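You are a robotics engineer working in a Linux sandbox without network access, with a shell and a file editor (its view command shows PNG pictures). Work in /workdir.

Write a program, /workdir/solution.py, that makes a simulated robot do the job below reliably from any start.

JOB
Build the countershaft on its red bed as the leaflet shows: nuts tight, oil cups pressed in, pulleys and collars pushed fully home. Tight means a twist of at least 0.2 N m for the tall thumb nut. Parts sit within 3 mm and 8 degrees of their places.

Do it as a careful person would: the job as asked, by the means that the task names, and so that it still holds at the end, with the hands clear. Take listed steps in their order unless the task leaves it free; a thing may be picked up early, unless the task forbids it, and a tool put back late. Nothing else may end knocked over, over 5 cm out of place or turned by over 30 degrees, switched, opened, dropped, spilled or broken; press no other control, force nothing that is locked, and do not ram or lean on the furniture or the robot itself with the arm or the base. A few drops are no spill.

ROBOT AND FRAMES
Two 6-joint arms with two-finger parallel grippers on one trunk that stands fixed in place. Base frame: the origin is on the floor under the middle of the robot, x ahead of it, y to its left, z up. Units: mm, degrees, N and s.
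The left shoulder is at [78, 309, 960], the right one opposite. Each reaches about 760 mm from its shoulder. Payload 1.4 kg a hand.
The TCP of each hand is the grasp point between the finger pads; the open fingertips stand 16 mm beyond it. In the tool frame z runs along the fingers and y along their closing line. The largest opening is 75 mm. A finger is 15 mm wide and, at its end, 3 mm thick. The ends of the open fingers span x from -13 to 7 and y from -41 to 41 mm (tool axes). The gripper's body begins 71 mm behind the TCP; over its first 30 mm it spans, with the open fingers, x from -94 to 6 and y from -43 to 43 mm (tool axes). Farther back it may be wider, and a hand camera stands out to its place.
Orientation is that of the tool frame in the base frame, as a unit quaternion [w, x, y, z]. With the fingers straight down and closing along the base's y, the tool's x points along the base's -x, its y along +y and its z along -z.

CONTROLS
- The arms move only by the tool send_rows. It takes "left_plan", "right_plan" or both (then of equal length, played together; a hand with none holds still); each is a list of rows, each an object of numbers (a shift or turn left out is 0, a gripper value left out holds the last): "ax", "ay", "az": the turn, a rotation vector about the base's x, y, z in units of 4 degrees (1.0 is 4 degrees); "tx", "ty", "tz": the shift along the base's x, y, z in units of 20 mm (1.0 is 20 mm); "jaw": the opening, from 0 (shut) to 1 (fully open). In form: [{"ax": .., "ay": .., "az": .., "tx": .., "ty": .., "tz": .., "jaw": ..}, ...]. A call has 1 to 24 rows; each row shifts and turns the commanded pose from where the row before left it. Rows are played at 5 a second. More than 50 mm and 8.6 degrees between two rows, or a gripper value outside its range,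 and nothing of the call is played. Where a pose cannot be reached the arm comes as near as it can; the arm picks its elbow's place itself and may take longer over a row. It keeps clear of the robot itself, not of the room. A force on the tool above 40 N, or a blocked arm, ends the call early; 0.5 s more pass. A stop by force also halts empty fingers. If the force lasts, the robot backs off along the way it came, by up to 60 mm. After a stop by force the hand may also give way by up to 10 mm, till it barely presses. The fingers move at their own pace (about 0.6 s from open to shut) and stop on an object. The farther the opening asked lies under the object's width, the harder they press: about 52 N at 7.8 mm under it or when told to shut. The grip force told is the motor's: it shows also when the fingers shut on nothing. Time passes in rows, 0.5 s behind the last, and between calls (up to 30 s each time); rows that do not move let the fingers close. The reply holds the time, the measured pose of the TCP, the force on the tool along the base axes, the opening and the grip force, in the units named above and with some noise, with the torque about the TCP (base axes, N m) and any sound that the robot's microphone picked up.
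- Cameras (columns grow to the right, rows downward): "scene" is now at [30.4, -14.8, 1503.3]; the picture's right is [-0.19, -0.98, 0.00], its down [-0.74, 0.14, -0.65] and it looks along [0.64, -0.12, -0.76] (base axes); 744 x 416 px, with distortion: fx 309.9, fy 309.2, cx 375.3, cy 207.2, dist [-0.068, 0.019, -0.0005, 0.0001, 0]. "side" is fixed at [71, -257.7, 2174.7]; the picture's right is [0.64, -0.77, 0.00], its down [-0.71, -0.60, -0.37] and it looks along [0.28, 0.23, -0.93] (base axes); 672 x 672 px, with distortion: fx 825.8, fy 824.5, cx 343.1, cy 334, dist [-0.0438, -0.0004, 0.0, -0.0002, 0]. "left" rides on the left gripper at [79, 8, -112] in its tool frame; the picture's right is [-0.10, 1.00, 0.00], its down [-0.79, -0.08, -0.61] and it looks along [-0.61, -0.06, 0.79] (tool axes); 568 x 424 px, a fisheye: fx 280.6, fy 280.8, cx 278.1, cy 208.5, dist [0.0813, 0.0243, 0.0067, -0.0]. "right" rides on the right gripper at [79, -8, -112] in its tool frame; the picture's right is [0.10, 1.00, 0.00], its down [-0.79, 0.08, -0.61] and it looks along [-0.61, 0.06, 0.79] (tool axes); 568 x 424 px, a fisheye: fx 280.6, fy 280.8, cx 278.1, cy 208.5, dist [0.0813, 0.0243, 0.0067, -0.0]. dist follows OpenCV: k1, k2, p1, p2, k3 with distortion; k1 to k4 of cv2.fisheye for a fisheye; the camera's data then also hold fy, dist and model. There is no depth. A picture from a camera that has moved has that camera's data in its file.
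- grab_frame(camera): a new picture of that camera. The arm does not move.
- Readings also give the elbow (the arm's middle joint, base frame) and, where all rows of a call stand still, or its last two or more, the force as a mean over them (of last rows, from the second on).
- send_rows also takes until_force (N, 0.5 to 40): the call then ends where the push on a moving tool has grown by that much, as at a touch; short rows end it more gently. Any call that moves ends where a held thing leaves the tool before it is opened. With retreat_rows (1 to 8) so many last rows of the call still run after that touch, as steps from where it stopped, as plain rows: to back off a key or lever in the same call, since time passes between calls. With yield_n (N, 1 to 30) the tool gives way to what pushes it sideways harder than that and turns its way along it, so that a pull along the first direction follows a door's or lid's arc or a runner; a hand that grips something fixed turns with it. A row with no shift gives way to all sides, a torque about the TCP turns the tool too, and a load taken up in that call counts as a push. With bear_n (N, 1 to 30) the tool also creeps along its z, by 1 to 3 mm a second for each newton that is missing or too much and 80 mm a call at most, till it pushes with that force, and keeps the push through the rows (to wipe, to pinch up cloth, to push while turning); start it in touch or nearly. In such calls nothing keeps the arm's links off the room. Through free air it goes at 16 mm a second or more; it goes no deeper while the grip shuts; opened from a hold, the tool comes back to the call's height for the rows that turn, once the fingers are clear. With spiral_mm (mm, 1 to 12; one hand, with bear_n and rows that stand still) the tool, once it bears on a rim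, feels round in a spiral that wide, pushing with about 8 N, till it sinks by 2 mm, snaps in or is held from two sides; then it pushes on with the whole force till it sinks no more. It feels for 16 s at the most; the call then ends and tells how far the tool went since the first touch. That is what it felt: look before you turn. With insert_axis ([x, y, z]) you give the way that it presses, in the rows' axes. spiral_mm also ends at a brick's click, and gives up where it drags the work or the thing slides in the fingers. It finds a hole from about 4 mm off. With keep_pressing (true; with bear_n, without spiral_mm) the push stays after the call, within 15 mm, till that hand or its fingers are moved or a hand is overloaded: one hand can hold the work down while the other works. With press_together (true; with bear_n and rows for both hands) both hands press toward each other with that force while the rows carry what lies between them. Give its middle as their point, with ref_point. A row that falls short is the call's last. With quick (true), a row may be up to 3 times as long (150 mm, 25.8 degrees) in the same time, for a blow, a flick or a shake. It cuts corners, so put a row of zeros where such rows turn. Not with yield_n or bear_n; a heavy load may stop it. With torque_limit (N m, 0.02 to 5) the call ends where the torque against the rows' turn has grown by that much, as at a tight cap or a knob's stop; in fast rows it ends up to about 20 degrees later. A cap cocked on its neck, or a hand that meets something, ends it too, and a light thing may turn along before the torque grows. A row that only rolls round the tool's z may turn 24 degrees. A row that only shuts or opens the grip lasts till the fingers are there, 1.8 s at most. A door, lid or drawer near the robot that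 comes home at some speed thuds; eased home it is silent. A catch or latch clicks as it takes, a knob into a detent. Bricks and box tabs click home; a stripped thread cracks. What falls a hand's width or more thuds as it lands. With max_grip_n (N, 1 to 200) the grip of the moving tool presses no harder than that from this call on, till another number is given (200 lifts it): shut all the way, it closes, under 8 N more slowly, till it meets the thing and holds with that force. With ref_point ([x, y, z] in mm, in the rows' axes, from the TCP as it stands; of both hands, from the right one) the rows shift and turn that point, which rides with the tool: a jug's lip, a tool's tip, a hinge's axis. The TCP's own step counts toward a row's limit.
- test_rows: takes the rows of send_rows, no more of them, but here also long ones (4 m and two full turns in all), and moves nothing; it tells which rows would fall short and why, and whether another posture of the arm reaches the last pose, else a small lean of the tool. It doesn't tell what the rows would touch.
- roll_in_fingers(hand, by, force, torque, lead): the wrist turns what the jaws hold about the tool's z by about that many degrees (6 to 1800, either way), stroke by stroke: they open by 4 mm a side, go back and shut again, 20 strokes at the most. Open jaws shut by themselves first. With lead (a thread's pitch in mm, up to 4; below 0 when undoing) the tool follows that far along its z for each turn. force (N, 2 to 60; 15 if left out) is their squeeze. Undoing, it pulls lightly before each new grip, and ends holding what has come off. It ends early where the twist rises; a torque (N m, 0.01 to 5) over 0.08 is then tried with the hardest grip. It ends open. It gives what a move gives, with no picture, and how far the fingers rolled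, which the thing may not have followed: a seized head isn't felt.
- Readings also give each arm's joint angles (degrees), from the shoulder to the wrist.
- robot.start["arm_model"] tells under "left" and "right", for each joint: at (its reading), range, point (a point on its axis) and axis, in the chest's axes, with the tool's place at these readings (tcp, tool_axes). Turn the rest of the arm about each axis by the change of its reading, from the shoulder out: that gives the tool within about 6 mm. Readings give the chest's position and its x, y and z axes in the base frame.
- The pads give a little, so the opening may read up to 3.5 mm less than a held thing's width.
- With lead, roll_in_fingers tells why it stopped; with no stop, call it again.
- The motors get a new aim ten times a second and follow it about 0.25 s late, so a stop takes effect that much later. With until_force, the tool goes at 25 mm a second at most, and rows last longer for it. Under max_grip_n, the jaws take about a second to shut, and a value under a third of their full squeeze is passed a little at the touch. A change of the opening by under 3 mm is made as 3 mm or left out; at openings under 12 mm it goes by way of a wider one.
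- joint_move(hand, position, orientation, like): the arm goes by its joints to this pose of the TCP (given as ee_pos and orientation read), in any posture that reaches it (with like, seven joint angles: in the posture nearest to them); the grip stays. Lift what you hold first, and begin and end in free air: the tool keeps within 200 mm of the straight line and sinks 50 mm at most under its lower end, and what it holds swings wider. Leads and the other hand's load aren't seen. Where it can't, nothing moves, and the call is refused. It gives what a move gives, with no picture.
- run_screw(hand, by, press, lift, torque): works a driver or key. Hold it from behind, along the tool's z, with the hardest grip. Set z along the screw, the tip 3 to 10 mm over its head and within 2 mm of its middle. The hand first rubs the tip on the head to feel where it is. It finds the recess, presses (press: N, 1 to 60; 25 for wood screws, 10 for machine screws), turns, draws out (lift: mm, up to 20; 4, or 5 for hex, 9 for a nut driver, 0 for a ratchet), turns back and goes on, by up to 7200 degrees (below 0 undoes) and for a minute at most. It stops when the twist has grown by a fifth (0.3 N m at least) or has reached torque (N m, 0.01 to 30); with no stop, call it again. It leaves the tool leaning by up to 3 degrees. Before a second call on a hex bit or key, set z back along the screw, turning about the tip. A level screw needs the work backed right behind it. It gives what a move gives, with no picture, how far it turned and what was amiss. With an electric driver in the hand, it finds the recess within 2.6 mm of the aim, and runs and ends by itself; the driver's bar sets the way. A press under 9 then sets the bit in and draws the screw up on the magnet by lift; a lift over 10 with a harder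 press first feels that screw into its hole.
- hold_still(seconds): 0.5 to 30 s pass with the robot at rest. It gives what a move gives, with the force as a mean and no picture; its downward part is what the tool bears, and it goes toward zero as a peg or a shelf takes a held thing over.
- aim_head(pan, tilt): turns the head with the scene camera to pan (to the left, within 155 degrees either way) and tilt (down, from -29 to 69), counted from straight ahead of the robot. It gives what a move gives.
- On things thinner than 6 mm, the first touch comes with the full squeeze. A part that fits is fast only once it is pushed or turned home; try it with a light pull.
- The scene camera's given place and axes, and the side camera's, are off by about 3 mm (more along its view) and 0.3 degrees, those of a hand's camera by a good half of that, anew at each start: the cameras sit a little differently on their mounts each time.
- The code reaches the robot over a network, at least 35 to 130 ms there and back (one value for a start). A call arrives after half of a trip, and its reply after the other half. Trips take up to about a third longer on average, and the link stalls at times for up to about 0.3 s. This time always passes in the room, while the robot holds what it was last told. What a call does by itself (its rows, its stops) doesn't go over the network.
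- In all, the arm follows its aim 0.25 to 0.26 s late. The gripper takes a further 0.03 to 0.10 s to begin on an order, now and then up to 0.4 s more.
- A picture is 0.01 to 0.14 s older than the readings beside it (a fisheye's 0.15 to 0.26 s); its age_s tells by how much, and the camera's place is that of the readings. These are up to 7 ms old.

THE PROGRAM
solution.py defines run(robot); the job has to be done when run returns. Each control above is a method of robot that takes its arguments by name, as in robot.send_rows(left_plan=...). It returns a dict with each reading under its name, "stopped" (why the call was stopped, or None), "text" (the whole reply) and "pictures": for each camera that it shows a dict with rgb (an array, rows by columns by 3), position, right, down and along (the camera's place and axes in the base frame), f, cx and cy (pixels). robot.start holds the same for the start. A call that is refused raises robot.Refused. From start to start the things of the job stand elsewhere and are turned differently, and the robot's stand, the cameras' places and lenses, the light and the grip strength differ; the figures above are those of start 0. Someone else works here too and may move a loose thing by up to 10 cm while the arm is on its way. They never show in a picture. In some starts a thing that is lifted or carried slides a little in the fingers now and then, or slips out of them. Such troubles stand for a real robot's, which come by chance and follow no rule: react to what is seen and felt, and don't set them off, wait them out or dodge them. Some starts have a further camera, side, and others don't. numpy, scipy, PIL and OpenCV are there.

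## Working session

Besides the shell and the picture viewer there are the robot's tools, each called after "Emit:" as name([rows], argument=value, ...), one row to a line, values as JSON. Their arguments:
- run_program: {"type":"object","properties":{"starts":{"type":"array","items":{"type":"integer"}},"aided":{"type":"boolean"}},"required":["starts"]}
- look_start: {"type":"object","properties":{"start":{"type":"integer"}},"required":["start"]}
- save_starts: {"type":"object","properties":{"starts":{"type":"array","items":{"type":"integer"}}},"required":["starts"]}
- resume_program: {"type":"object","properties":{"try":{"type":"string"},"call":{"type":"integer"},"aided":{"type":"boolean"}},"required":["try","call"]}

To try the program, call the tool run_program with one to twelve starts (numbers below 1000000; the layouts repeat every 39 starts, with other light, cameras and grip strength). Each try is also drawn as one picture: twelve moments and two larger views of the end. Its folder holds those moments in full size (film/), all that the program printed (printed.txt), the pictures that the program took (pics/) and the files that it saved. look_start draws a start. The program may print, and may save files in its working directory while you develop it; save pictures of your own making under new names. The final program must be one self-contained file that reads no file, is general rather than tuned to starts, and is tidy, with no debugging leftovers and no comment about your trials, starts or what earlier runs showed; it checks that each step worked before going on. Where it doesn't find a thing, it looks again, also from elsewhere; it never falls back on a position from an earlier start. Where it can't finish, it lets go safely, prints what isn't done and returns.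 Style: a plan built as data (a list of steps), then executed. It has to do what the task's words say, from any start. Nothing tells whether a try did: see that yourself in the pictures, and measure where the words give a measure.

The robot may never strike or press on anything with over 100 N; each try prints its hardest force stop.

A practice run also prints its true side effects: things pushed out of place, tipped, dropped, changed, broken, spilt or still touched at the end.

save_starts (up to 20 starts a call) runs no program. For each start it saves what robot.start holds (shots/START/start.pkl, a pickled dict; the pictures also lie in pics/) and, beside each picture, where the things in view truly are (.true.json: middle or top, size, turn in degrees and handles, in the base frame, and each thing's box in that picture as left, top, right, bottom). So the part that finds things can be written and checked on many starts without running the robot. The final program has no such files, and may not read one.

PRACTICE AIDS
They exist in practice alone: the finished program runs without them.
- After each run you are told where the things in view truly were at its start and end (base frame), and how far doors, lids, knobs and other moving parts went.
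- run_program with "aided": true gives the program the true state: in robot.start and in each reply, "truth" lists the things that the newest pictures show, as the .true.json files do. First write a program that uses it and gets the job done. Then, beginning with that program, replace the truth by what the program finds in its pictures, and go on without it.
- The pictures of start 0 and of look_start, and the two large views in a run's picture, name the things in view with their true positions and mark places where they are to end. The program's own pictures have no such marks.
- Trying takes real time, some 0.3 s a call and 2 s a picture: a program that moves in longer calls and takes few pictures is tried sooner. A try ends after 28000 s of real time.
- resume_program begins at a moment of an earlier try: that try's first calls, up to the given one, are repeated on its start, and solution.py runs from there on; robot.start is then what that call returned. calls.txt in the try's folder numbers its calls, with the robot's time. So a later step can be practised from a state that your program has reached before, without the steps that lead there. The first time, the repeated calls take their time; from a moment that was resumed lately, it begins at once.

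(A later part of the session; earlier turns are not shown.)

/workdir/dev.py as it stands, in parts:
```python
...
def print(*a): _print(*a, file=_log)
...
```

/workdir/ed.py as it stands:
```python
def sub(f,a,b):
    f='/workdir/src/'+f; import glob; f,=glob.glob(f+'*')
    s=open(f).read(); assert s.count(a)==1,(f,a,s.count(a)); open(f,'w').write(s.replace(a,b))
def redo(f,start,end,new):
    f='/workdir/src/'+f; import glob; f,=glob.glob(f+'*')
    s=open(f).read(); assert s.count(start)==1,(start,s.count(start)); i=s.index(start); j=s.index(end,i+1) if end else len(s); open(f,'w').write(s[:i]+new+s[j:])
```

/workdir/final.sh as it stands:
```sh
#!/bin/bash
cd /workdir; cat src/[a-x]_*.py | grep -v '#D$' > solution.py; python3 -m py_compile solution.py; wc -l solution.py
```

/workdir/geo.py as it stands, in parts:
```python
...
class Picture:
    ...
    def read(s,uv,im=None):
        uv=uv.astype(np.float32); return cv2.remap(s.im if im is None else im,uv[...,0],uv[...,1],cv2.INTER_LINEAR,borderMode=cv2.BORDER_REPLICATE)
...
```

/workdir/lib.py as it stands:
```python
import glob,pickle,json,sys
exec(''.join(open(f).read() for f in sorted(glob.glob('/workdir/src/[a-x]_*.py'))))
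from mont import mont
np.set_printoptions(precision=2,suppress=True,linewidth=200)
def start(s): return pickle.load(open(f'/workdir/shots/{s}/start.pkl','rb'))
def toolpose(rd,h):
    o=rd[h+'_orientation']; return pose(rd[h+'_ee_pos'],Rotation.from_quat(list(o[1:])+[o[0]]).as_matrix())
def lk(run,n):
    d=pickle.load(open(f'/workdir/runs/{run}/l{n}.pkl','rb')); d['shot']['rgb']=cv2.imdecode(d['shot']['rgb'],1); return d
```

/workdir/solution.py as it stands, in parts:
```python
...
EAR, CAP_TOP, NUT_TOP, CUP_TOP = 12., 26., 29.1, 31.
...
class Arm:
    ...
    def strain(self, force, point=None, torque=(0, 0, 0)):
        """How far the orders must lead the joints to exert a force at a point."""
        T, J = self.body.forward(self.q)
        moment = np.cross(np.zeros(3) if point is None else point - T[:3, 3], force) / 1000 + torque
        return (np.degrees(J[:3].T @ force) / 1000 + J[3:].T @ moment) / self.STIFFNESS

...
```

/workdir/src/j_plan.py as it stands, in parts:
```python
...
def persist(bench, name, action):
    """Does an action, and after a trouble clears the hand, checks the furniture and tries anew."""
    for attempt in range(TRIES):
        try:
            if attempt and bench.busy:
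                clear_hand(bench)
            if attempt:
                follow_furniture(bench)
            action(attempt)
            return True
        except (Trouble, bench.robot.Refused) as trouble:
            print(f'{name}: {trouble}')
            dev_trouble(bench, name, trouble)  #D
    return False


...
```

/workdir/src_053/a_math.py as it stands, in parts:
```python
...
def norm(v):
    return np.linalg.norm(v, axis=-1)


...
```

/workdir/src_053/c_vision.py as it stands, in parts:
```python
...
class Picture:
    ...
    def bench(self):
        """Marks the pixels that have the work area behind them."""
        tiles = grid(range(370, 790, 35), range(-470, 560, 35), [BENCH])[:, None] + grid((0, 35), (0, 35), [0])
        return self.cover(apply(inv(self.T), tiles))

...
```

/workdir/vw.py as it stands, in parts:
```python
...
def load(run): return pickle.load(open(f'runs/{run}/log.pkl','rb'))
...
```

```bash
cd /workdir && awk '/== left collar/{f=1} /== right collar/{exit} f' runs/054_start100/log.txt | grep -E "peck|==|left collar|slid|air|opening|take|grip" | cut -c1-130 ; awk '/== left collar/{f=1} /== right collar/{exit} f' runs/054_start100/log.txt | grep -m5 look; grep -h -A3 "take collar" runs/05[024]_start*/log.txt | grep opening | awk '{print $2}' | sort -n | tr '\n' ' '; sed -n '/^class Arm/,$p' src/d_arm.py
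```

```text
== left collar left score -5.2 [635.26 354.51 767.02] z [ 0.5   0.01 -0.87] [ 0.61 -0.2  -0.77] stop None c 1099 t 2180.6
  take collar [ 0.5 -0.1  0.7 -0.3 -0.1  0. ] c 1108
  opening 11.2 54.5 off [-2.7  0.1 -1.6  0.2 -0.2 -0.2]
    grip 0.57 0.56 [  1.8  -0.   -4.1   0.  -11.9  -0. ]
    grip 0.66 0.68 [  0.8   0.1  -5.8  -0.  -20.1  -0. ]
  air 4.3 [-1.39  0.45 -4.21] [0. 0. 0.]
  air 4.1 [ 1.21 -0.4   2.25] [0. 0. 0.]
  air 4.5 [-0.08  0.02 -1.35] [0. 0. 0.]
  air 4.4 [-2.05  0.67 -4.06] [0. 0. 0.]
  air 4.5 [ 0.31 -0.1   1.62] [0. 0. 0.]
  air 4.9 [ 2.85 -0.93  1.87] [0. 0. 0.]
  air 4.2 [-2.01  0.66  0.63] [0. 0. 0.]
  air 4.7 [ 1.24 -0.4   0.07] [0. 0. 0.]
  peck 7 -2.2 [ 0.03 -0.01  0.76] part [ 5.75 17.44  0.77 -0.04 -0.1   0.58]
  air 4.6 [ 0.85 -0.28 -0.13] [0. 0. 0.]
  peck 8 -2.2 [ 0.17 -0.06  0.91] part [ 5.91 17.43  0.93  0.05 -0.09  0.42]
    grip 0.64 0.67 [ 4.4 -0.   1.3  0.  11.9 -0. ]
  air 4.7 [-1.12  0.38 -3.14] [ 0.47 -0.15  0.04]
    grip 0.62 0.65 [  0.8  -0.1  -3.6  -0.  -12.2  -0. ]
  air 4.9 [ 2.76 -0.91  3.21] [ 0.47 -0.15  0.04]
    grip 0.63 0.66 [ 4.2 -0.1  0.8  0.   9.7 -0. ]
  air 4.4 [-1.02  0.34 -3.27] [ 0.47 -0.15  0.04]
    grip 0.67 0.69 [ 4.4 -0.1  1.3  0.  11.9 -0. ]
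  air 5.1 [ 0.43 -0.14  1.13] [ 0.47 -0.15  0.04]
  peck 12 -2.0 [ 0.12 -0.04  0.54] part [ 5.87 17.64  0.61  0.32  0.09  0.53]
  air 4.2 [-1.09  0.36 -0.21] [-0.53  0.18  0.43]
  peck 13 -2.0 [-0.09  0.03  0.66] part [ 5.66 17.75  0.73  0.3   0.03  0.39]
  air 3.8 [ 0.7  -0.23 -0.12] [ 0.14 -0.05 -0.85]
  peck 14 -2.0 [ 0.35 -0.11  0.65] part [ 6.08 17.58  0.71  0.14 -0.08  0.35]
    grip 0.63 0.65 [ 2.9 -0.1 -1.6  0.  -2.  -0. ]
  air 4.6 [ 1.1  -0.37  2.14] [ 0.51 -0.16  0.84]
  peck 15 -1.9 [ 0.38 -0.12  0.55] part [ 6.11 17.63  0.62  0.1  -0.01  0.37]
left collar: the collar does not go in
    cand bed 1.29 [636.1  43.9 785.9] taken
    cand tray 1.77 [ 578.8 -218.8  745.8] taken
    cand tray 1.75 [571.4 282.2 745.8] taken
    cand rest 1.63 [481.6  31.1 753.3] taken
== left collar left score -5.7 [636.42 349.94 766.87] z [ 0.5   0.01 -0.86] [ 0.61 -0.19 -0.77] stop None c 1188 t 2330.5
  take collar [ 1.4  0.1 -1.   0.1 -0.1 -0.1] c 1193
  opening 11.2 54.8 off [-0.9  0.   1.2  0.   0.   0.1]
    grip 0.61 0.57 [  3.9   0.  -10.5   0.   -2.7  -0. ]
    grip 0.65 0.66 [  0.9  -0.1  -4.5   0.  -13.6  -0. ]
  air 3.8 [ 1.29 -0.41 -2.44] [0. 0. 0.]
  air 4.6 [-1.37  0.44 -0.52] [0. 0. 0.]
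  air 4.2 [ 0.3  -0.09 -0.61] [0. 0. 0.]
  peck 2 -15.9 [ 1.17 -0.38 -0.39] part [ 2.62  4.11 -0.37 -1.24  0.36 -1.16]
  slid 0.0 [  1.23 -15.88  -0.38  -1.29  -0.04  -1.16] [ 0.79 -1.25  0.09 -0.15 -1.6   0.63]
  look 171 c1102 l m0.68 d [-0.8 -0.9  0.3  0.2  0.   0.1] p 1.0
  look 172 c1104 l m0.74 d [ 0.2 -0.3 -0.3 -0.1  0.  -0. ] p 1.0
  look 173 c1110 l m0.74 d [-0.4 -0.  -0.5 -0.   0.1  0. ] p -1.0
  look 174 c1112 l m0.75 d [ 0.3  0.  -0.2  0.1 -0.  -0. ] p -1.0
  look 175 c1114 l m0.60 d [ 0.7  0.3  0.1 -0.1  0.2 -0.2] p 1.0
11.0 11.0 11.0 11.0 11.0 11.1 11.1 11.1 11.1 11.1 11.1 11.1 11.2 11.2 11.2 11.2 11.2 11.2 11.2 11.2 11.2 11.2 11.2 11.2 11.2 11.2 11.2 11.2 11.2 11.2 11.2 11.2 11.2 11.2 11.2 11.2 11.2 11.2 11.3 11.3 11.3 11.3 11.3 11.3 11.4 11.4 11.4 11.5 class Arm:
    """A soft arm. Its joints stop short of their orders by friction. `chain` is the arm as it is read and
    ordered, `body` the arm as it truly is, learnt from its camera."""
    STIFFNESS = np.radians([80, 80, 80, 10, 10, 10])
    FRICTION = np.array([.3, 1.1, .7, .5, .42, .42])
    FLEX = np.array([.1, .045, .045, .03, .11, .07])
    PLAY = np.array([.14, 0, 0, 0, .015, .03])
    FLAWS = np.array([0, 1, 0, 0, 0, 0, 0, 0, 0, 0, -.9, 0, .2, .2, -2.7])
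    DOUBT = np.array([.6, .6, .3, 3, 3, 3, 9, 7, 3, .2, .5, .3, .5, .5, 1])
    DRIFT = np.array([.01, .01, .01, .04, .04, .04, .4, .4, .4, 0, 0, 0, 0, 0, 0])

    def __init__(self, robot, hand):
        self.robot, self.hand, self.side = robot, hand, SIDES[hand]
        self.chain = Chain(robot.start, hand)
        self.flaws, self.doubt, self.last_seen = self.FLAWS, np.diag(self.DOUBT ** 2), np.eye(4)
        self.body = self.chain.bent(self.flaws)
        self.snaps, self.trained = [], False
        self.note(robot.start)
        self.order, self.sent = self.q, self.chain.at(self.q)
        self.lag = np.array([-self.FRICTION, self.FRICTION])
        self.held, self.grip, self.width, self.source, self.load = None, None, 0., None, 0.
        self.find_mount(Picture(robot.start['pictures'][hand]))

    def note(self, reply):
        w, x, y, z = reply[self.hand + '_orientation']
        read = pose(reply[self.hand + '_ee_pos'], Rotation.from_quat([x, y, z, w]).as_matrix())
        q = np.array(reply[self.hand + '_joint angles'])[Chain.JOINTS]
        T, J = self.chain.forward(q)
        trust = np.repeat([.16, .5], 3)
        self.q = q + np.linalg.solve((J.T * trust) @ J + np.eye(6), J.T @ (trust * gap(T, read)))
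        self.opening = reply[self.hand + '_gripper_width']
        self.reply = reply
        if 'snap' in reply.get('text', ''):
            self.snaps.append(self.body.at(self.q)[:3, 3])

    def find_mount(self, picture):
        """Places the camera on the hand by the outlines of the open fingers."""
        M = inv(picture.T) @ self.chain.at(self.q)
        points, tangents = finger_edges(self.opening)
        tangents = tangents @ M[:3, :3].T
        changes = grid(np.arange(-7, 7.1, .5), np.arange(-7, 7.1, .5), (-4, 0, 4), [0], [0], [0])
        M = twist(changes[picture.scan(apply(M, points), tangents, np.eye(4), changes, 1.2).argmax()]) @ M
        for width in (2, 1.5, 1, .7):
            pixels, normals, rate = picture.across(apply(M, points), tangents)
            steps = picture.steps(pixels, normals, 2.5 * width, np.ones(len(points)))
            M = shift(*snap((normals[:, None] @ rate)[:, 0], *steps, width, np.full(3, .2), 0)[0]) @ M
        self.mount = inv(M)

    def view(self):
        """A new picture of the hand's camera: with the fingers ruled out, and with only the gripper's body."""
        picture = Picture(self.robot.grab_frame(camera=self.hand)['pictures'][self.hand], CLEAR_ROWS)
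        picture.T = self.tool @ self.mount
        z, front, thickness, back = FINGER.T
        sections = [np.array([np.c_[x, side * (self.opening / 2 + t), z] for x in (front, back) for t in (0 * z, thickness)])
                    for side in (-1, 1)]
        fingers = picture.cover([apply(inv(self.mount), s[:, k:k + 2].reshape(-1, 3)) for s in sections for k in range(len(z) - 1)])
        return picture.without(ndimage.maximum_filter(fingers, 7)), picture

    @property
    def pads(self):
        """A frame between the pads, with y along their closing line and x level."""
        tool = self.tool
        level = unit(np.cross(tool[:3, 1], UP))
        return pose(apply(tool, (0, 0, PAD)), np.c_[level, tool[:3, 1], np.cross(level, tool[:3, 1])])

    @property
    def carried(self):
        """The pose of the held thing."""
        return self.tool @ self.grip

    @property
    def emptied(self):
        return self.opening < self.width - 4

    @property
    def pull(self):
        """For each joint, which way its motor draws it, from -1 to 1."""
        return np.clip((self.order - self.q - self.sag - self.lag.mean(0)) / (.6 * self.FRICTION), -1, 1)

    @property
    def joints(self):
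        """The joints' angles, allowing for their play and give."""
        return self.q - self.PLAY * self.pull - self.FLEX * (self.order - self.q)

    @property
    def tool(self):
        return self.body.at(self.joints)

    @property
    def sag(self):
        return self.strain(self.load * UP)

    @property
    def eased(self):
        """The order under which the arm bears its load, pushes on nothing and stays where it is."""
        return self.q + self.sag + self.lag.mean(0) + np.array([.7, .3, .3, .3, .6, .6]) * self.FRICTION * self.pull

    def learn(self, tool):
        """Corrects the body by a pose of the tool that was seen."""
        way = min(1, .05 + apart(self.last_seen, tool) / 100)
        doubt, before = self.doubt + way * np.diag(self.DRIFT ** 2), self.flaws
        for _ in range(3):
            rates = self.body.rates(self.joints)
            gain = doubt @ rates.T @ np.linalg.inv(rates @ doubt @ rates.T + np.diag(np.repeat([.03, .01], 3) ** 2))
            self.flaws = before + gain @ (gap(self.tool, tool) + rates @ (self.flaws - before))
            self.body = self.chain.bent(self.flaws)
        self.doubt, self.last_seen = doubt - gain @ rates @ doubt, tool

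    def strain(self, force, point=None, torque=(0, 0, 0)):
        """How far the orders must lead the joints to exert a force at a point."""
        T, J = self.body.forward(self.q)
        moment = np.cross(np.zeros(3) if point is None else point - T[:3, 3], force) / 1000 + torque
        return (np.degrees(J[:3].T @ force) / 1000 + J[3:].T @ moment) / self.STIFFNESS

    def send(self, orders, openings=()):
        """Plays joint orders, one to a row, or more rows where one would be too long."""
        rows = []
        for k, order in enumerate(orders):
            step = gap(self.sent, self.chain.at(order))
            for between in np.linspace(self.order, order, 2 + int(max(norm(step[:3]) / 45, norm(step[3:]) / 8)))[1:]:
                row = np.round(gap(self.sent, self.chain.at(between)) / ROW * 200) / 200
                row *= not np.array_equal(order, self.order)
                self.sent = moved(self.sent, row * ROW)
                rows.append(dict(zip(('tx', 'ty', 'tz', 'ax', 'ay', 'az'), row.tolist())))
                if k < len(openings) and openings[k] is not None:
                    rows[-1]['jaw'] = float(np.clip(openings[k] / OPEN, 0, 1))
            self.order = np.array(order)
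        for k in range(0, len(rows), 24):
            self.note(self.robot.send_rows(**{self.hand + '_plan': rows[k:k + 24]}))
            if self.reply['stopped']:
                why = self.reply['stopped']
                self.jump(self.chain.at(self.q))
                raise (Blocked if 'blocked' in why else Trouble)(why)
            if self.held and self.emptied:
                raise Trouble(f'the {self.held.kind} has left the fingers')

    def jump(self, T):
        """Goes to a pose in free air by the joints. From then on the order is known exactly."""
        x, y, z, w = Rotation.from_matrix(T[:3, :3]).as_quat()
        self.note(self.robot.joint_move(hand=self.hand, position=T[:3, 3].tolist(), orientation=[w, x, y, z]))
        self.order, self.sent = self.chain.solve(T, self.q, -10), T

    def recentre(self):
        """Gives the order anew if the lag has become lopsided, as it does when the robot has cut rows short."""
        if (np.abs(self.lag.mean(0)) > .8 * self.FRICTION).any():
            print('  recentre', self.lag.mean(0))  #D
            self.lag -= self.lag.mean(0)
            self.jump(self.chain.at(self.q + self.sag))

    def posture(self, T, near=None):
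        """True joint angles for a pose, or for one close to it."""
        q = self.body.solve(T, near)
        if apart(self.body.at(q), T) > 40:
            raise Trouble(f'the {self.hand} arm cannot reach {np.round(T[:3, 3])}')
        return q

    def trace(self, poses):
        """True joint angles from here through the poses."""
        return list(itertools.accumulate(poses, lambda q, T: self.posture(T, q), initial=self.joints))

    def line(self, goals, pace):
        """Poses along straight lines through the goals, easing in and out."""
        poses = [self.tool, *goals]
        steps = [gap(a, b) for a, b in zip(poses, poses[1:])]
        marks = np.cumsum([0] + [max(norm(s[:3]), 5 * norm(s[3:]), .01) for s in steps])
        share = np.linspace(0, 1, 3 + int(1.3 * marks[-1] / pace))[1:]
        for at in marks[-1] * (share - .12 * np.sin(2 * np.pi * share)):
            k = min(np.searchsorted(marks, at), len(steps)) - 1
            yield moved(poses[k], steps[k] * (at - marks[k]) / (marks[k + 1] - marks[k]))

    def lead(self, path):
        """Orders for a path of true joint angles, allowing for friction, play and load."""
        orders, side, anchor = [], self.pull, path[0]
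        for q in path[1:]:
            stirs = np.abs(q - anchor) > .05
            side, anchor = np.where(stirs, np.sign(q - anchor), side), np.where(stirs, q, anchor)
            lag = self.lag.mean(0) + side * (self.lag[1] - self.lag[0]) / 2
            lag += np.degrees(self.chain.forward(q)[1][2]) * self.load / 1000 / self.STIFFNESS
            orders.append(q + self.PLAY * side + (1 + self.FLEX) * lag)
        return orders

    def move(self, *goals, pace=35., opening=None, free=True):
        path = self.trace(self.line(goals, pace))
        orders = self.lead(path)
        self.send(orders + orders[-1:], [opening])
        if free and apart(self.tool, self.body.at(path[-1])) > 30:
            raise Blocked(f'something is in the way of the {self.hand} arm')
        travel = path[-1] - path[-4:][0]
        for k in np.nonzero(free & (np.abs(travel) > self.FRICTION) & (travel * (path[-1] - path[-2]) > 0))[0]:
            end, limit = int(travel[k] > 0), self.FRICTION[k]
            change = np.clip(self.order[k] - self.q[k] - self.sag[k] - self.lag[end, k], -limit, limit)
            self.lag[[end, 1 - end], k] += [.25 * change, .05 * change]

    def reach(self, goal, point=(0, 0, 0), across=1., upright=2.):
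        """Comes to a pose, again and again and ever less exacting, till a point of the tool frame is near enough."""
        extra = np.zeros(6)
        for leeway in np.linspace(.6, 2.6, 21).clip(1):
            miss = gap(self.tool @ shift(*point), goal @ shift(*point)) / leeway
            if norm(miss[:2]) < across and abs(miss[2]) < upright and norm(miss[3:]) < 2:
                return
            start, end = self.trace([goal])
            order = self.lead([start, end])[0] + extra * np.sign(end - start)
            self.send([order, order])
            stuck = np.abs(self.joints - start) < np.minimum(.3 * np.abs(end - start) - .03, .1)
            extra = np.where(stuck, np.minimum(extra + .15 * self.FRICTION, self.FRICTION), 0)

    def jaws(self, opening):
        self.send([self.eased] * 4, [None, None, None, opening])

    def press(self, force, point, shares=(.25, .5, .75, 1, 1, 1), start=None):
        """Pushes with a point of the hand, rising to the force by shares, or as far as the robot will."""
        start, push = self.order if start is None else start, self.strain(force, point)
        with contextlib.suppress(Blocked):
            self.send([start + share * push for share in shares])
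```

```bash
cd /workdir && python3 - <<'E'
from ed import *
sub('j', '''    """Does an action, and after a trouble clears the hand, checks the furniture and tries anew."""''',
 '''    """Does an action. Whatever goes wrong, it clears the hand, checks the furniture and tries anew."""''')
sub('j', "        except (Trouble, bench.robot.Refused) as trouble:", "        except Exception as trouble:")
E
cat > t72.py <<'E'
from off import *
import collections
for r in sorted(glob.glob('runs/054_start*')):
    n=len(glob.glob(r+'/l*.pkl')); seen={}
    for k in range(n-70,n+1):
        for x in pickle.load(open(f'{r}/l{k}.pkl','rb'))['truth']:
            if x['centre'][2]>785 and any(w in x['name'] for w in('shell','nut','cup','cap')):
                key=next((q for q in seen if q[0]==x['name'] and norm(np.array(q[1:])-x['centre'])<8),(x['name'],*x['centre'])); seen[key]=(x,k)
    print(r[-3:],sorted((x['name'].split()[-1],round(x['centre'][2],1),x['tilt']) for x,k in seen.values() if k>n-30))
print(x)
E
python3 t72.py | tr -d "'" | cut -c1-330
```

```text
100 [(cap, 819.0, 0), (cap, 819.0, 0), (cup, 841.0, 0), (nut, 832.0, 0), (nut, 832.0, 0), (shell, 797.0, 8), (shell, 797.0, 8), (shell, 814.0, 172), (shell, 814.0, 172)]
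124 [(cap, 819.0, 0), (cap, 819.0, 0), (cup, 841.0, 0), (nut, 832.0, 0), (nut, 832.0, 0), (shell, 797.0, 8), (shell, 797.0, 8), (shell, 814.0, 172), (shell, 814.0, 172)]
127 [(cap, 819.0, 0), (cap, 819.0, 0), (cup, 841.0, 0), (nut, 832.0, 0), (nut, 832.0, 0), (shell, 797.0, 7), (shell, 797.0, 8), (shell, 814.0, 172), (shell, 814.0, 172)]
130 [(cap, 819.0, 0), (cap, 819.0, 0), (cup, 841.0, 0), (nut, 832.0, 0), (nut, 832.0, 0), (shell, 797.0, 8), (shell, 797.0, 8), (shell, 814.0, 172), (shell, 814.0, 172)]
133 [(cap, 819.0, 0), (cap, 819.0, 0), (cup, 841.0, 0), (nut, 832.0, 0), (nut, 832.0, 0), (shell, 797.0, 7), (shell, 797.0, 8), (shell, 814.0, 172), (shell, 814.0, 173)]
136 [(cap, 819.0, 0), (cap, 819.0, 0), (cup, 841.0, 0), (nut, 832.0, 0), (nut, 832.0, 0), (shell, 797.0, 8), (shell, 797.0, 8), (shell, 814.0, 172), (shell, 814.0, 172)]
140 [(cap, 819.0, 0), (cap, 819.0, 0), (cup, 841.0, 0), (nut, 832.0, 0), (nut, 832.0, 0), (shell, 797.0, 8), (shell, 797.0, 8), (shell, 814.0, 172), (shell, 814.0, 172)]
143 [(cap, 819.0, 0), (cap, 819.0, 0), (cup, 841.0, 0), (nut, 832.0, 0), (nut, 832.0, 0), (shell, 797.0, 8), (shell, 797.0, 8), (shell, 814.0, 172), (shell, 814.0, 172)]
{name: oil cup, centre: [599.0, 103.0, 841.0], size: [17.0, 17.0, 31.0], yaw: -93.0, tilt: 0, foot_top_z: [825.0, 856.0]}
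```

```bash
cd /workdir && cat > t73.py <<'E'
from off import *
import collections
C=collections.Counter(); E=collections.Counter()
for r in sorted(glob.glob('runs/05[024]_start*')):
    n=len(glob.glob(r+'/l*.pkl')); series=collections.defaultdict(list)
    for k in range(1,n+1):
        try: d=pickle.load(open(f'{r}/l{k}.pkl','rb'))
        except Exception: continue
        bed=[x for x in d['truth'] if 'bed' in x['name']]
        if not bed: continue
        for x in d['truth']:
            if 'shell' in x['name'] and x['centre'][2] in (796,797,813,814) and abs(norm(np.subtract(x['centre'],bed[0]['centre'])[:2])-55)<3:
                series[('L' if x['centre'][1]>bed[0]['centre'][1] else 'R')+('u' if x['centre'][2]>805 else 'l')].append((d['reply']['clock'],min(x['tilt'],180-x['tilt'])))
    for k,s in series.items():
        E[s[-1][1]]+=1
        for t,v in s:
            if t>1500: C[v]+=1
    if r[-3:] in ('130','136','133'):
        for k,s in sorted(series.items()):
            ch=[s[0]]+[b for a,b in zip(s,s[1:]) if a[1]!=b[1]]
            print(r[-3:],k,' '.join('%d:%d'%c for c in ch)[:260])
print(C,E)
E
python3 t73.py; grep -n "shell" src/b_shapes.py src/e_kinds.py | cut -c1-220
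```

```text
130 Ll 105:1 147:2 153:4 186:5 195:7 201:8 229:6 235:1 277:4 321:5 328:6 366:7 548:8 1806:7 1870:8 1937:7 1963:8
130 Lu 240:1 277:4 321:5 328:6 366:7 548:8 1840:7 1870:8 1937:7 1963:8
130 Rl 153:0 195:7 201:8 229:7 235:8 269:6 277:5 328:6 366:7 492:8 1840:7 1845:8 1931:7 2025:8
130 Ru 282:5 328:6 366:7 492:8 1840:7 1845:8 1931:7 2025:8
133 Ll 179:2 508:3 515:6 554:7 560:8 592:1 644:0 652:1 658:2 697:3 704:2 739:1 957:5 1027:7 1109:8 1130:7 1227:8 2488:7 2493:8 2574:7 2736:8 2839:7 2843:8 2874:7
133 Lu 609:1 644:0 652:1 658:2 697:3 704:2 739:1 957:5 1027:7 1109:8 1130:7 1174:8 2488:7 2493:8 2574:7 2631:8 2662:7 2698:8 2839:7 2843:8 2874:7
133 Rl 515:2 537:3 554:7 560:8 592:7 652:1 658:3 957:5 1027:7 1120:8 2668:7 2740:8
133 Ru 652:1 658:3 957:5 1027:7 1120:8 2668:7 2740:8
136 Ll 110:0 152:2 158:4 241:5 250:1 299:2 346:3 378:4 385:5 427:6 495:7 1959:8 2063:7 2119:8
136 Lu 255:1 299:2 346:3 378:4 385:5 427:6 495:7 1959:8 2063:7 2119:8
136 Rl 158:0 195:8 250:7 299:0 346:1 2063:2 2088:3 2115:5 2119:7 2183:8
136 Ru 304:0 346:1 2063:2 2088:3 2115:5 2119:7 2183:8
Counter({8: 6565, 7: 1394, 1: 322, 0: 112, 2: 46, 3: 42, 6: 10, 4: 6, 5: 6}) Counter({8: 78, 7: 10, 6: 2, 2: 2})
src/b_shapes.py:168:def shell_slabs():
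src/b_shapes.py:180:    'lower shell': shell_slabs(),
src/b_shapes.py:181:    'upper shell': shell_slabs(),
src/e_kinds.py:44:def shell(*kit):
src/e_kinds.py:71:    'lower shell': shell(LEVEL, 4.4, 'blocks'),
src/e_kinds.py:72:    'upper shell': shell(turn(y=180), 0, None),
```

```bash
cd /workdir && ./final.sh && cp -r src src_055 && cp solution.py final_055.py && python3 - <<'E'
import ast,re,collections
s=open('solution.py').read(); t=ast.parse(s)
words=collections.Counter(re.findall(r'[A-Za-z_]\w*',s))
names=[n.name for n in ast.walk(t) if isinstance(n,(ast.FunctionDef,ast.ClassDef))]+[n.id for n in ast.walk(t) if isinstance(n,ast.Name) and isinstance(n.ctx,ast.Store)]+[n.attr for n in ast.walk(t) if isinstance(n,ast.Attribute) and isinstance(n.ctx,ast.Store)]
print('used once:',sorted({n for n in names if words[n]==1}))
for f in ast.walk(t):
    if isinstance(f,ast.FunctionDef):
        st={n.id for n in ast.walk(f) if isinstance(n,ast.Name) and isinstance(n.ctx,ast.Store)}|{a.arg for a in f.args.args+f.args.kwonlyargs}; ld={n.id for n in ast.walk(f) if isinstance(n,ast.Name) and isinstance(n.ctx,ast.Load)}
        if st-ld-{'_','self'}: print(f.name,st-ld-{'_','self'})
print(max(map(len,s.split('\n'))))
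E
grep -n "#" solution.py | grep -v -- "-----" | cut -c1-190; grep -n "strain(" solution.py | cut -c1-140
```

```text
2100 solution.py
used once: ['CUP_TOP']
149
119:        self.limits[2, 0] = 16  # the elbow is never straightened
399:MATERIALS = {  # against the bench's top, in logarithms: red over green, green over blue, brightness; their spreads
671:CLEAR_ROWS = 281  # beyond these, a hand's camera sees the gripper's body
673:FINGER = np.array([  # along the tool's z: front edge, thickness, back edge
906:# `twins` turn a thing into itself. `kit` lists how it is laid out: its attitude, its height over the ground and
907:# what holds it there. `rests` list how else it may lie: its attitude, and the turns from there at which it may
908:# be let go to end up so.
1015:NEW, STILL, CAMERA = (1.5, 1.5, 0, 0, 0, .7), (.15, .15, 0, 0, 0, .1), (2, 2, 2, .6, .6, .6)  # slacks
1234:# The part is taken at the pose `start` in the hold given, with the fingers wider open than it by `spare`. If it cannot
1235:# go to its seat so, it is set down at `stop`.
1390:# How a tray is looked at: how far ahead and outward of its middle, from how far, and the tool's tilt and yaw.
1653:    if (arm.carried[:3, 3] - seat.base.middle) @ seat.outward < -20:  # what slips out over the bed is hard to get at
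1691:CLEAR = .52  # the match of a part that is clearly seen
1693:SNUG, FIRM = .12, .26  # N m: the twist of a nut that is down and of a tight one, with the arm's own friction on top
1792:    if seat.offset(arm.carried)[1] @ seat.outward > 3.5:  # the inner finger has opened against the shoulder
1881:                if snug == 3:  # in a longer slip the fingers would wander off the head
1991:# A part's seat is the pose `at` in the frame of its base. It comes in from the side `out`, meets the seat's rim
1992:# at `rim`, and the hand has to bring it as near as `rest`. `put` does that; `finish` does the rest and checks it.
779:        return self.strain(self.load * UP)
797:    def strain(self, force, point=None, torque=(0, 0, 0)):
899:        start, push = self.order if start is None else start, self.strain(force, point)
```

```bash
cd /workdir && grep -n "CUP_TOP" src/*.py; sed -n 1,22p src/b_shapes.py | cut -c1-170; grep -n "^BENCH\|^[A-Z_, ]*BENCH[A-Z_, ]* =" src/*.py
```

```text
src/b_shapes.py:145:EAR, CAP_TOP, NUT_TOP, CUP_TOP = 12., 26., 29.1, 31.


# ---------------------------------------------------------------- shapes of the parts

def arc(r, start, end, count, centre=(0, 0)):
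    a = np.radians(np.linspace(start, end, count))
    return np.c_[r * np.cos(a), r * np.sin(a)] + centre


def circle(r, centre=(0, 0)):
    return arc(r * 1.0015, 0, 360, 41, centre)[:-1]


class Slab:
    """An outline with holes, drawn out along y or z. Shading counts by `matt` for its edges."""

    def __init__(self, axis, low, high, outline, holes=(), top=None, rims=(True, True), matt=1.):
        self.order = [0, 1, 2] if axis == 'z' else [0, 2, 1]
        self.low, self.high, self.rims, self.matt = low, high, rims, matt
        self.loops, corners, inner = [], [], []
        for k, lower in enumerate([outline, *holes]):
            lower = np.asarray(lower, float)
src/b_shapes.py:143:BENCH, BENCH_EDGE = 740., 365.
```

```bash
cd /workdir && python3 - <<'E'
from ed import *
sub('b', "EAR, CAP_TOP, NUT_TOP, CUP_TOP = 12., 26., 29.1, 31.", "EAR, CAP_TOP, NUT_TOP = 12., 26., 29.1")
sub('d', "def strain(self, force, point=None, torque=(0, 0, 0)):", "def strain(self, force, point=None):")
sub('d', "force) / 1000 + torque", "force) / 1000")
E
./final.sh && rm -rf src_055 && cp -r src src_055 && cp solution.py final_055.py && cd /tmp && python3 -c "
import importlib.util as u
s=u.spec_from_file_location('s','/workdir/solution.py'); m=u.module_from_spec(s); s.loader.exec_module(m); print([p.name for p in m.PLAN])"
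```

```text
2100 solution.py
['left lower shell', 'right lower shell', 'shaft', 'left upper shell', 'right upper shell', 'left cap', 'right cap', 'left rear nut', 'left front nut', 'right rear nut', 'right front nut', 'left oil cup', 'right oil cup', 'left spacer', 'left vee pulley', 'right flanged pulley', 'left collar', 'right collar']
```

Emit:
run_program(starts=[1016,2033,3050,4067,5084,6101,7118,8135])

```text
start 1016: the program ran to its end; ended at 2272 s after 1161 calls; force stops 0; side effects: none; picture: runs/055_start1016/film.png
truly, at the start (base frame, mm): countershaft bed middle [620.0, 20.0, 786.0], turned -84.0 degrees; bearing shell middle [465.0, 212.0, 765.0], turned -90.0 degrees; bearing shell middle [530.0, 212.0, 761.0], turned -90.0 degrees; bearing cap middle [615.0, 212.0, 765.0], turned -90.0 degrees; bearing shell middle [465.0, -152.0, 765.0], turned -90.0 degrees; bearing shell middle [530.0, -152.0, 761.0], turned -90.0 degrees; bearing cap middle [615.0, -152.0, 765.0], turned -90.0 degrees; stepped countershaft middle [492.0, 29.0, 774.0], turned -79.0 degrees; brass spacer ring middle [465.0, 348.0, 765.0], turned -90.0 degrees; vee pulley middle [551.0, 348.0, 781.0], turned -90.0 degrees; black stop collar middle [636.0, 348.0, 767.0], turned -90.0 degrees; flanged belt pulley middle [499.0, -288.0, 779.0], turned -90.0 degrees; black stop collar middle [600.0, -288.0, 767.0], turned -90.0 degrees; tall thumb nut middle [465.0, 280.0, 766.0], turned -90.0 degrees; tall thumb nut middle [530.0, 280.0, 766.0], turned -90.0 degrees; oil cup middle [615.0, 280.0, 769.0], turned -90.0 degrees
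truly, at the end (base frame, mm): countershaft bed middle [619.0, 20.0, 786.0], turned -84.0 degrees; bearing shell middle [615.0, 75.0, 797.0], turned -84.0 degrees; bearing shell middle [613.0, 74.0, 814.0], turned -84.0 degrees; bearing cap middle [614.0, 74.0, 819.0], turned -84.0 degrees; bearing shell middle [626.0, -34.0, 797.0], turned -84.0 degrees; bearing shell middle [623.0, -35.0, 814.0], turned -84.0 degrees; bearing cap middle [625.0, -35.0, 819.0], turned -84.0 degrees; stepped countershaft middle [619.0, 20.0, 805.0], turned -84.0 degrees; brass spacer ring middle [612.0, 98.0, 805.0], turned -84.0 degrees; vee pulley middle [610.0, 113.0, 805.0], turned -84.0 degrees; black stop collar middle [609.0, 129.0, 805.0], turned -84.0 degrees; flanged belt pulley middle [628.0, -67.0, 805.0], turned -84.0 degrees; black stop collar middle [630.0, -88.0, 805.0], turned -84.0 degrees; tall thumb nut middle [584.0, 72.0, 832.0], turned -103.0 degrees; tall thumb nut middle [644.0, 77.0, 832.0], turned -103.0 degrees; oil cup middle [614.0, 74.0, 841.0], turned -89.0 degrees
The countershaft is built.

start 2033: the program ran to its end; ended at 2573 s after 1423 calls; force stops 0; side effects: none; picture: runs/055_start2033/film.png
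truly, at the start (base frame, mm): countershaft bed middle [632.0, 40.0, 786.0], turned -119.0 degrees; bearing shell middle [465.0, 212.0, 765.0], turned -90.0 degrees; bearing shell middle [530.0, 212.0, 761.0], turned -90.0 degrees; bearing cap middle [615.0, 212.0, 765.0], turned -90.0 degrees; bearing shell middle [465.0, -152.0, 765.0], turned -90.0 degrees; bearing shell middle [530.0, -152.0, 761.0], turned -90.0 degrees; bearing cap middle [615.0, -152.0, 765.0], turned -90.0 degrees; stepped countershaft middle [463.0, 35.0, 774.0], turned -92.0 degrees; brass spacer ring middle [465.0, 348.0, 765.0], turned -90.0 degrees; vee pulley middle [551.0, 348.0, 781.0], turned -90.0 degrees; black stop collar middle [636.0, 348.0, 767.0], turned -90.0 degrees; flanged belt pulley middle [499.0, -288.0, 779.0], turned -90.0 degrees; black stop collar middle [600.0, -288.0, 767.0], turned -90.0 degrees; tall thumb nut middle [465.0, 280.0, 766.0], turned -90.0 degrees; tall thumb nut middle [530.0, 280.0, 766.0], turned -90.0 degrees; oil cup middle [615.0, 280.0, 769.0], turned -90.0 degrees
truly, at the end (base frame, mm): countershaft bed middle [632.0, 40.0, 786.0], turned -119.0 degrees; bearing shell middle [660.0, 87.0, 797.0], turned -119.0 degrees; bearing shell middle [658.0, 88.0, 814.0], turned -119.0 degrees; bearing cap middle [659.0, 87.0, 819.0], turned -119.0 degrees; bearing shell middle [606.0, -9.0, 797.0], turned -119.0 degrees; bearing shell middle [604.0, -7.0, 814.0], turned -119.0 degrees; bearing cap middle [605.0, -8.0, 819.0], turned 61.0 degrees; stepped countershaft middle [632.0, 39.0, 805.0], turned -119.0 degrees; brass spacer ring middle [670.0, 108.0, 805.0], turned -119.0 degrees; vee pulley middle [678.0, 121.0, 805.0], turned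 -119.0 degrees; black stop collar middle [686.0, 135.0, 805.0], turned -119.0 degrees; flanged belt pulley middle [589.0, -36.0, 805.0], turned -119.0 degrees; black stop collar middle [579.0, -55.0, 805.0], turned -119.0 degrees; tall thumb nut middle [685.0, 73.0, 832.0], turned -108.0 degrees; tall thumb nut middle [633.0, 102.0, 832.0], turned -109.0 degrees; oil cup middle [659.0, 87.0, 841.0], turned -88.0 degrees
right upper shell: the upper shell has shifted too far in the fingers
right rear nut: the fingers do not come round the nut
left collar: the collar does not go in
The countershaft is built.

start 3050: the program ran to its end; ended at 3677 s after 1980 calls; force stops 0; side effects: none; picture: runs/055_start3050/film.png
truly, at the start (base frame, mm): countershaft bed middle [620.0, 14.0, 786.0], turned -91.0 degrees; bearing shell middle [465.0, 212.0, 765.0], turned -90.0 degrees; bearing shell middle [530.0, 212.0, 761.0], turned -90.0 degrees; bearing cap middle [615.0, 212.0, 765.0], turned -90.0 degrees; bearing shell middle [465.0, -152.0, 765.0], turned -90.0 degrees; bearing shell middle [530.0, -152.0, 761.0], turned -90.0 degrees; bearing cap middle [615.0, -152.0, 765.0], turned -90.0 degrees; stepped countershaft middle [480.0, 30.0, 774.0], turned -90.0 degrees; brass spacer ring middle [465.0, 348.0, 765.0], turned -90.0 degrees; vee pulley middle [551.0, 348.0, 781.0], turned -90.0 degrees; black stop collar middle [636.0, 348.0, 767.0], turned -90.0 degrees; flanged belt pulley middle [499.0, -288.0, 779.0], turned -90.0 degrees; black stop collar middle [600.0, -288.0, 767.0], turned -90.0 degrees; tall thumb nut middle [465.0, 280.0, 766.0], turned -90.0 degrees; tall thumb nut middle [530.0, 280.0, 766.0], turned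 -90.0 degrees; oil cup middle [615.0, 280.0, 769.0], turned -90.0 degrees
truly, at the end (base frame, mm): countershaft bed middle [620.0, 14.0, 786.0], turned -91.0 degrees; bearing shell middle [623.0, 70.0, 797.0], turned -91.0 degrees; bearing shell middle [620.0, 70.0, 814.0], turned -91.0 degrees; bearing cap middle [622.0, 69.0, 819.0], turned -91.0 degrees; bearing shell middle [620.0, -40.0, 797.0], turned -91.0 degrees; bearing shell middle [617.0, -40.0, 814.0], turned -91.0 degrees; bearing cap middle [619.0, -40.0, 819.0], turned -92.0 degrees; stepped countershaft middle [620.0, 15.0, 805.0], turned -91.0 degrees; brass spacer ring middle [622.0, 94.0, 805.0], turned -91.0 degrees; vee pulley middle [623.0, 109.0, 805.0], turned -91.0 degrees; black stop collar middle [623.0, 126.0, 805.0], turned -91.0 degrees; flanged belt pulley middle [618.0, -73.0, 805.0], turned -91.0 degrees; black stop collar middle [618.0, -94.0, 805.0], turned -91.0 degrees; tall thumb nut middle [592.0, 70.0, 832.0], turned -120.0 degrees; tall thumb nut middle [652.0, 69.0, 832.0], turned -110.0 degrees; oil cup middle [622.0, 69.0, 841.0], turned -85.0 degrees
right collar: the collar is not home
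right collar: the collar is not home
right collar: the collar is not home
right collar: the collar is not home
right collar: the collar is not home
right collar: the collar is not home
right collar: the collar is not home
right collar: the collar is not home
right collar: the collar is not home
right collar: the collar is not home
right collar: the collar is not home
right collar: the collar is not home
Not done: right collar

start 4067: the program ran to its end; ended at 2691 s after 1471 calls; force stops 0; side effects: none; picture: runs/055_start4067/film.png
truly, at the start (base frame, mm): countershaft bed middle [598.0, 58.0, 786.0], turned -90.0 degrees; bearing shell middle [465.0, 212.0, 765.0], turned -90.0 degrees; bearing shell middle [530.0, 212.0, 761.0], turned -90.0 degrees; bearing cap middle [615.0, 212.0, 765.0], turned -90.0 degrees; bearing shell middle [465.0, -152.0, 765.0], turned -90.0 degrees; bearing shell middle [530.0, -152.0, 761.0], turned -90.0 degrees; bearing cap middle [615.0, -152.0, 765.0], turned -90.0 degrees; stepped countershaft middle [456.0, 26.0, 774.0], turned -85.0 degrees; brass spacer ring middle [465.0, 348.0, 765.0], turned -90.0 degrees; vee pulley middle [551.0, 348.0, 781.0], turned -90.0 degrees; black stop collar middle [636.0, 348.0, 767.0], turned -90.0 degrees; flanged belt pulley middle [499.0, -288.0, 779.0], turned -90.0 degrees; black stop collar middle [600.0, -288.0, 767.0], turned -90.0 degrees; tall thumb nut middle [465.0, 280.0, 766.0], turned -90.0 degrees; tall thumb nut middle [530.0, 280.0, 766.0], turned -90.0 degrees; oil cup middle [615.0, 280.0, 769.0], turned -90.0 degrees
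truly, at the end (base frame, mm): countershaft bed middle [597.0, 58.0, 786.0], turned -90.0 degrees; bearing shell middle [596.0, 113.0, 797.0], turned -90.0 degrees; bearing shell middle [598.0, 113.0, 814.0], turned -90.0 degrees; bearing cap middle [597.0, 113.0, 819.0], turned -90.0 degrees; bearing shell middle [596.0, 4.0, 797.0], turned -90.0 degrees; bearing shell middle [599.0, 4.0, 814.0], turned -90.0 degrees; bearing cap middle [598.0, 3.0, 819.0], turned -90.0 degrees; stepped countershaft middle [597.0, 58.0, 805.0], turned -90.0 degrees; brass spacer ring middle [597.0, 137.0, 805.0], turned -90.0 degrees; vee pulley middle [597.0, 152.0, 805.0], turned -90.0 degrees; black stop collar middle [597.0, 168.0, 805.0], turned -90.0 degrees; flanged belt pulley middle [598.0, -29.0, 805.0], turned -90.0 degrees; black stop collar middle [598.0, -50.0, 805.0], turned 90.0 degrees; tall thumb nut middle [567.0, 113.0, 832.0], turned -107.0 degrees; tall thumb nut middle [627.0, 113.0, 832.0], turned -107.0 degrees; oil cup middle [597.0, 113.0, 841.0], turned -85.0 degrees
right lower shell: stopped in row 5 (right hand): the held thing left the tool; the commanded pose is now the measured one
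left upper shell: the upper shell is not seated
left cap: stopped in row 6 (left hand): the held thing left the tool; the commanded pose is now the measured one
right rear nut: the nut is not tight
left vee pulley: stopped in row 5 (left hand): the held thing left the tool; the commanded pose is now the measured one
right collar: stopped in row 6 (right hand): the held thing left the tool; the commanded pose is now the measured one
The countershaft is built.

start 5084: the program ran to its end; ended at 2329 s after 1191 calls; force stops 0; side effects: none; picture: runs/055_start5084/film.png
truly, at the start (base frame, mm): countershaft bed middle [588.0, 6.0, 786.0], turned -93.0 degrees; bearing shell middle [470.0, 213.0, 765.0], turned -89.0 degrees; bearing shell middle [535.0, 214.0, 761.0], turned -89.0 degrees; bearing cap middle [620.0, 215.0, 765.0], turned -89.0 degrees; bearing shell middle [465.0, -152.0, 765.0], turned -90.0 degrees; bearing shell middle [530.0, -152.0, 761.0], turned -90.0 degrees; bearing cap middle [615.0, -152.0, 765.0], turned -90.0 degrees; stepped countershaft middle [480.0, 30.0, 774.0], turned -90.0 degrees; brass spacer ring middle [467.0, 349.0, 765.0], turned -89.0 degrees; vee pulley middle [553.0, 350.0, 781.0], turned -89.0 degrees; black stop collar middle [638.0, 351.0, 767.0], turned -89.0 degrees; flanged belt pulley middle [499.0, -288.0, 779.0], turned -90.0 degrees; black stop collar middle [600.0, -288.0, 767.0], turned -90.0 degrees; tall thumb nut middle [469.0, 281.0, 766.0], turned -89.0 degrees; tall thumb nut middle [534.0, 282.0, 766.0], turned -89.0 degrees; oil cup middle [619.0, 283.0, 769.0], turned -89.0 degrees
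truly, at the end (base frame, mm): countershaft bed middle [588.0, 6.0, 786.0], turned -93.0 degrees; bearing shell middle [593.0, 61.0, 797.0], turned -93.0 degrees; bearing shell middle [590.0, 61.0, 814.0], turned -93.0 degrees; bearing cap middle [591.0, 60.0, 819.0], turned -93.0 degrees; bearing shell middle [584.0, -48.0, 797.0], turned -93.0 degrees; bearing shell middle [586.0, -48.0, 814.0], turned -93.0 degrees; bearing cap middle [585.0, -48.0, 819.0], turned -93.0 degrees; stepped countershaft middle [588.0, 6.0, 805.0], turned -93.0 degrees; brass spacer ring middle [593.0, 85.0, 805.0], turned -93.0 degrees; vee pulley middle [593.0, 100.0, 805.0], turned -93.0 degrees; black stop collar middle [594.0, 116.0, 805.0], turned -93.0 degrees; flanged belt pulley middle [584.0, -81.0, 805.0], turned -93.0 degrees; black stop collar middle [582.0, -102.0, 805.0], turned -93.0 degrees; tall thumb nut middle [562.0, 63.0, 832.0], turned -115.0 degrees; tall thumb nut middle [621.0, 59.0, 832.0], turned -112.0 degrees; oil cup middle [591.0, 60.0, 841.0], turned -91.0 degrees
left upper shell: the upper shell is not seated
The countershaft is built.

start 6101: the program ran to its end; ended at 2039 s after 1065 calls; force stops 0; side effects: none; picture: runs/055_start6101/film.png
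truly, at the start (base frame, mm): countershaft bed middle [586.0, 58.0, 786.0], turned -92.0 degrees; bearing shell middle [465.0, 212.0, 765.0], turned -90.0 degrees; bearing shell middle [530.0, 212.0, 761.0], turned -90.0 degrees; bearing cap middle [615.0, 212.0, 765.0], turned -90.0 degrees; bearing shell middle [465.0, -152.0, 765.0], turned -90.0 degrees; bearing shell middle [530.0, -152.0, 761.0], turned -90.0 degrees; bearing cap middle [615.0, -152.0, 765.0], turned -90.0 degrees; stepped countershaft middle [480.0, 30.0, 774.0], turned -90.0 degrees; brass spacer ring middle [465.0, 348.0, 765.0], turned -90.0 degrees; vee pulley middle [551.0, 348.0, 781.0], turned -90.0 degrees; black stop collar middle [636.0, 348.0, 767.0], turned -90.0 degrees; flanged belt pulley middle [499.0, -288.0, 779.0], turned -90.0 degrees; black stop collar middle [600.0, -288.0, 767.0], turned -90.0 degrees; tall thumb nut middle [465.0, 280.0, 766.0], turned -90.0 degrees; tall thumb nut middle [530.0, 280.0, 766.0], turned -90.0 degrees; oil cup middle [615.0, 280.0, 769.0], turned -90.0 degrees
truly, at the end (base frame, mm): countershaft bed middle [586.0, 58.0, 786.0], turned -92.0 degrees; bearing shell middle [589.0, 113.0, 797.0], turned -92.0 degrees; bearing shell middle [587.0, 113.0, 814.0], turned -92.0 degrees; bearing cap middle [587.0, 113.0, 819.0], turned -92.0 degrees; bearing shell middle [584.0, 3.0, 797.0], turned -92.0 degrees; bearing shell middle [582.0, 3.0, 814.0], turned -92.0 degrees; bearing cap middle [583.0, 3.0, 819.0], turned -93.0 degrees; stepped countershaft middle [586.0, 58.0, 805.0], turned -92.0 degrees; brass spacer ring middle [589.0, 136.0, 805.0], turned -92.0 degrees; vee pulley middle [589.0, 151.0, 805.0], turned -92.0 degrees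; black stop collar middle [590.0, 167.0, 805.0], turned -92.0 degrees; flanged belt pulley middle [582.0, -29.0, 805.0], turned -92.0 degrees; black stop collar middle [581.0, -50.0, 805.0], turned -92.0 degrees; tall thumb nut middle [618.0, 112.0, 832.0], turned -112.0 degrees; tall thumb nut middle [558.0, 114.0, 832.0], turned -111.0 degrees; oil cup middle [587.0, 113.0, 841.0], turned -88.0 degrees
The countershaft is built.

start 7118: the program ran to its end; ended at 2186 s after 1126 calls; force stops 0; side effects: none; picture: runs/055_start7118/film.png
truly, at the start (base frame, mm): countershaft bed middle [628.0, -1.0, 786.0], turned -81.0 degrees; bearing shell middle [465.0, 212.0, 765.0], turned -90.0 degrees; bearing shell middle [530.0, 212.0, 761.0], turned -90.0 degrees; bearing cap middle [615.0, 212.0, 765.0], turned -90.0 degrees; bearing shell middle [465.0, -152.0, 765.0], turned -90.0 degrees; bearing shell middle [530.0, -152.0, 761.0], turned -90.0 degrees; bearing cap middle [615.0, -152.0, 765.0], turned -90.0 degrees; stepped countershaft middle [499.0, 33.0, 774.0], turned -89.0 degrees; brass spacer ring middle [465.0, 348.0, 765.0], turned -90.0 degrees; vee pulley middle [551.0, 348.0, 781.0], turned -90.0 degrees; black stop collar middle [636.0, 348.0, 767.0], turned -90.0 degrees; flanged belt pulley middle [499.0, -288.0, 779.0], turned -90.0 degrees; black stop collar middle [600.0, -288.0, 767.0], turned -90.0 degrees; tall thumb nut middle [465.0, 280.0, 766.0], turned -90.0 degrees; tall thumb nut middle [530.0, 280.0, 766.0], turned -90.0 degrees; oil cup middle [615.0, 280.0, 769.0], turned -90.0 degrees
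truly, at the end (base frame, mm): countershaft bed middle [628.0, -1.0, 786.0], turned -81.0 degrees; bearing shell middle [620.0, 54.0, 797.0], turned -81.0 degrees; bearing shell middle [617.0, 53.0, 814.0], turned -81.0 degrees; bearing cap middle [619.0, 53.0, 819.0], turned -81.0 degrees; bearing shell middle [638.0, -55.0, 797.0], turned -81.0 degrees; bearing shell middle [635.0, -55.0, 814.0], turned -81.0 degrees; bearing cap middle [637.0, -55.0, 819.0], turned -81.0 degrees; stepped countershaft middle [628.0, -1.0, 805.0], turned -81.0 degrees; brass spacer ring middle [615.0, 77.0, 805.0], turned -81.0 degrees; vee pulley middle [613.0, 92.0, 805.0], turned -81.0 degrees; black stop collar middle [610.0, 108.0, 805.0], turned -81.0 degrees; flanged belt pulley middle [642.0, -87.0, 805.0], turned -81.0 degrees; black stop collar middle [645.0, -108.0, 805.0], turned -81.0 degrees; tall thumb nut middle [589.0, 48.0, 832.0], turned -118.0 degrees; tall thumb nut middle [649.0, 58.0, 832.0], turned -110.0 degrees; oil cup middle [619.0, 53.0, 841.0], turned -95.0 degrees
The countershaft is built.

start 8135: the program ran to its end; ended at 2168 s after 1121 calls; force stops 0; side effects: none; picture: runs/055_start8135/film.png
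truly, at the start (base frame, mm): countershaft bed middle [609.0, 7.0, 786.0], turned -83.0 degrees; bearing shell middle [465.0, 212.0, 765.0], turned -90.0 degrees; bearing shell middle [530.0, 212.0, 761.0], turned -90.0 degrees; bearing cap middle [615.0, 212.0, 765.0], turned -90.0 degrees; bearing shell middle [468.0, -152.0, 765.0], turned -91.0 degrees; bearing shell middle [533.0, -153.0, 761.0], turned -91.0 degrees; bearing cap middle [618.0, -154.0, 765.0], turned -91.0 degrees; stepped countershaft middle [495.0, 34.0, 774.0], turned -89.0 degrees; brass spacer ring middle [465.0, 348.0, 765.0], turned -90.0 degrees; vee pulley middle [551.0, 348.0, 781.0], turned -90.0 degrees; black stop collar middle [636.0, 348.0, 767.0], turned -90.0 degrees; flanged belt pulley middle [500.0, -288.0, 779.0], turned -91.0 degrees; black stop collar middle [601.0, -290.0, 767.0], turned -91.0 degrees; tall thumb nut middle [465.0, 280.0, 766.0], turned -90.0 degrees; tall thumb nut middle [530.0, 280.0, 766.0], turned -90.0 degrees; oil cup middle [615.0, 280.0, 769.0], turned -90.0 degrees
truly, at the end (base frame, mm): countershaft bed middle [609.0, 7.0, 786.0], turned -83.0 degrees; bearing shell middle [601.0, 62.0, 797.0], turned -82.0 degrees; bearing shell middle [603.0, 62.0, 814.0], turned -82.0 degrees; bearing cap middle [602.0, 62.0, 819.0], turned -82.0 degrees; bearing shell middle [617.0, -47.0, 797.0], turned -82.0 degrees; bearing shell middle [615.0, -47.0, 814.0], turned -82.0 degrees; bearing cap middle [616.0, -48.0, 819.0], turned -82.0 degrees; stepped countershaft middle [609.0, 7.0, 805.0], turned -82.0 degrees; brass spacer ring middle [599.0, 85.0, 805.0], turned -82.0 degrees; vee pulley middle [597.0, 100.0, 805.0], turned -82.0 degrees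; black stop collar middle [595.0, 116.0, 805.0], turned -82.0 degrees; flanged belt pulley middle [620.0, -79.0, 805.0], turned -82.0 degrees; black stop collar middle [623.0, -100.0, 805.0], turned -82.0 degrees; tall thumb nut middle [632.0, 66.0, 832.0], turned -106.0 degrees; tall thumb nut middle [572.0, 58.0, 832.0], turned -101.0 degrees; oil cup middle [602.0, 62.0, 841.0], turned -97.0 degrees
The countershaft is built.
```

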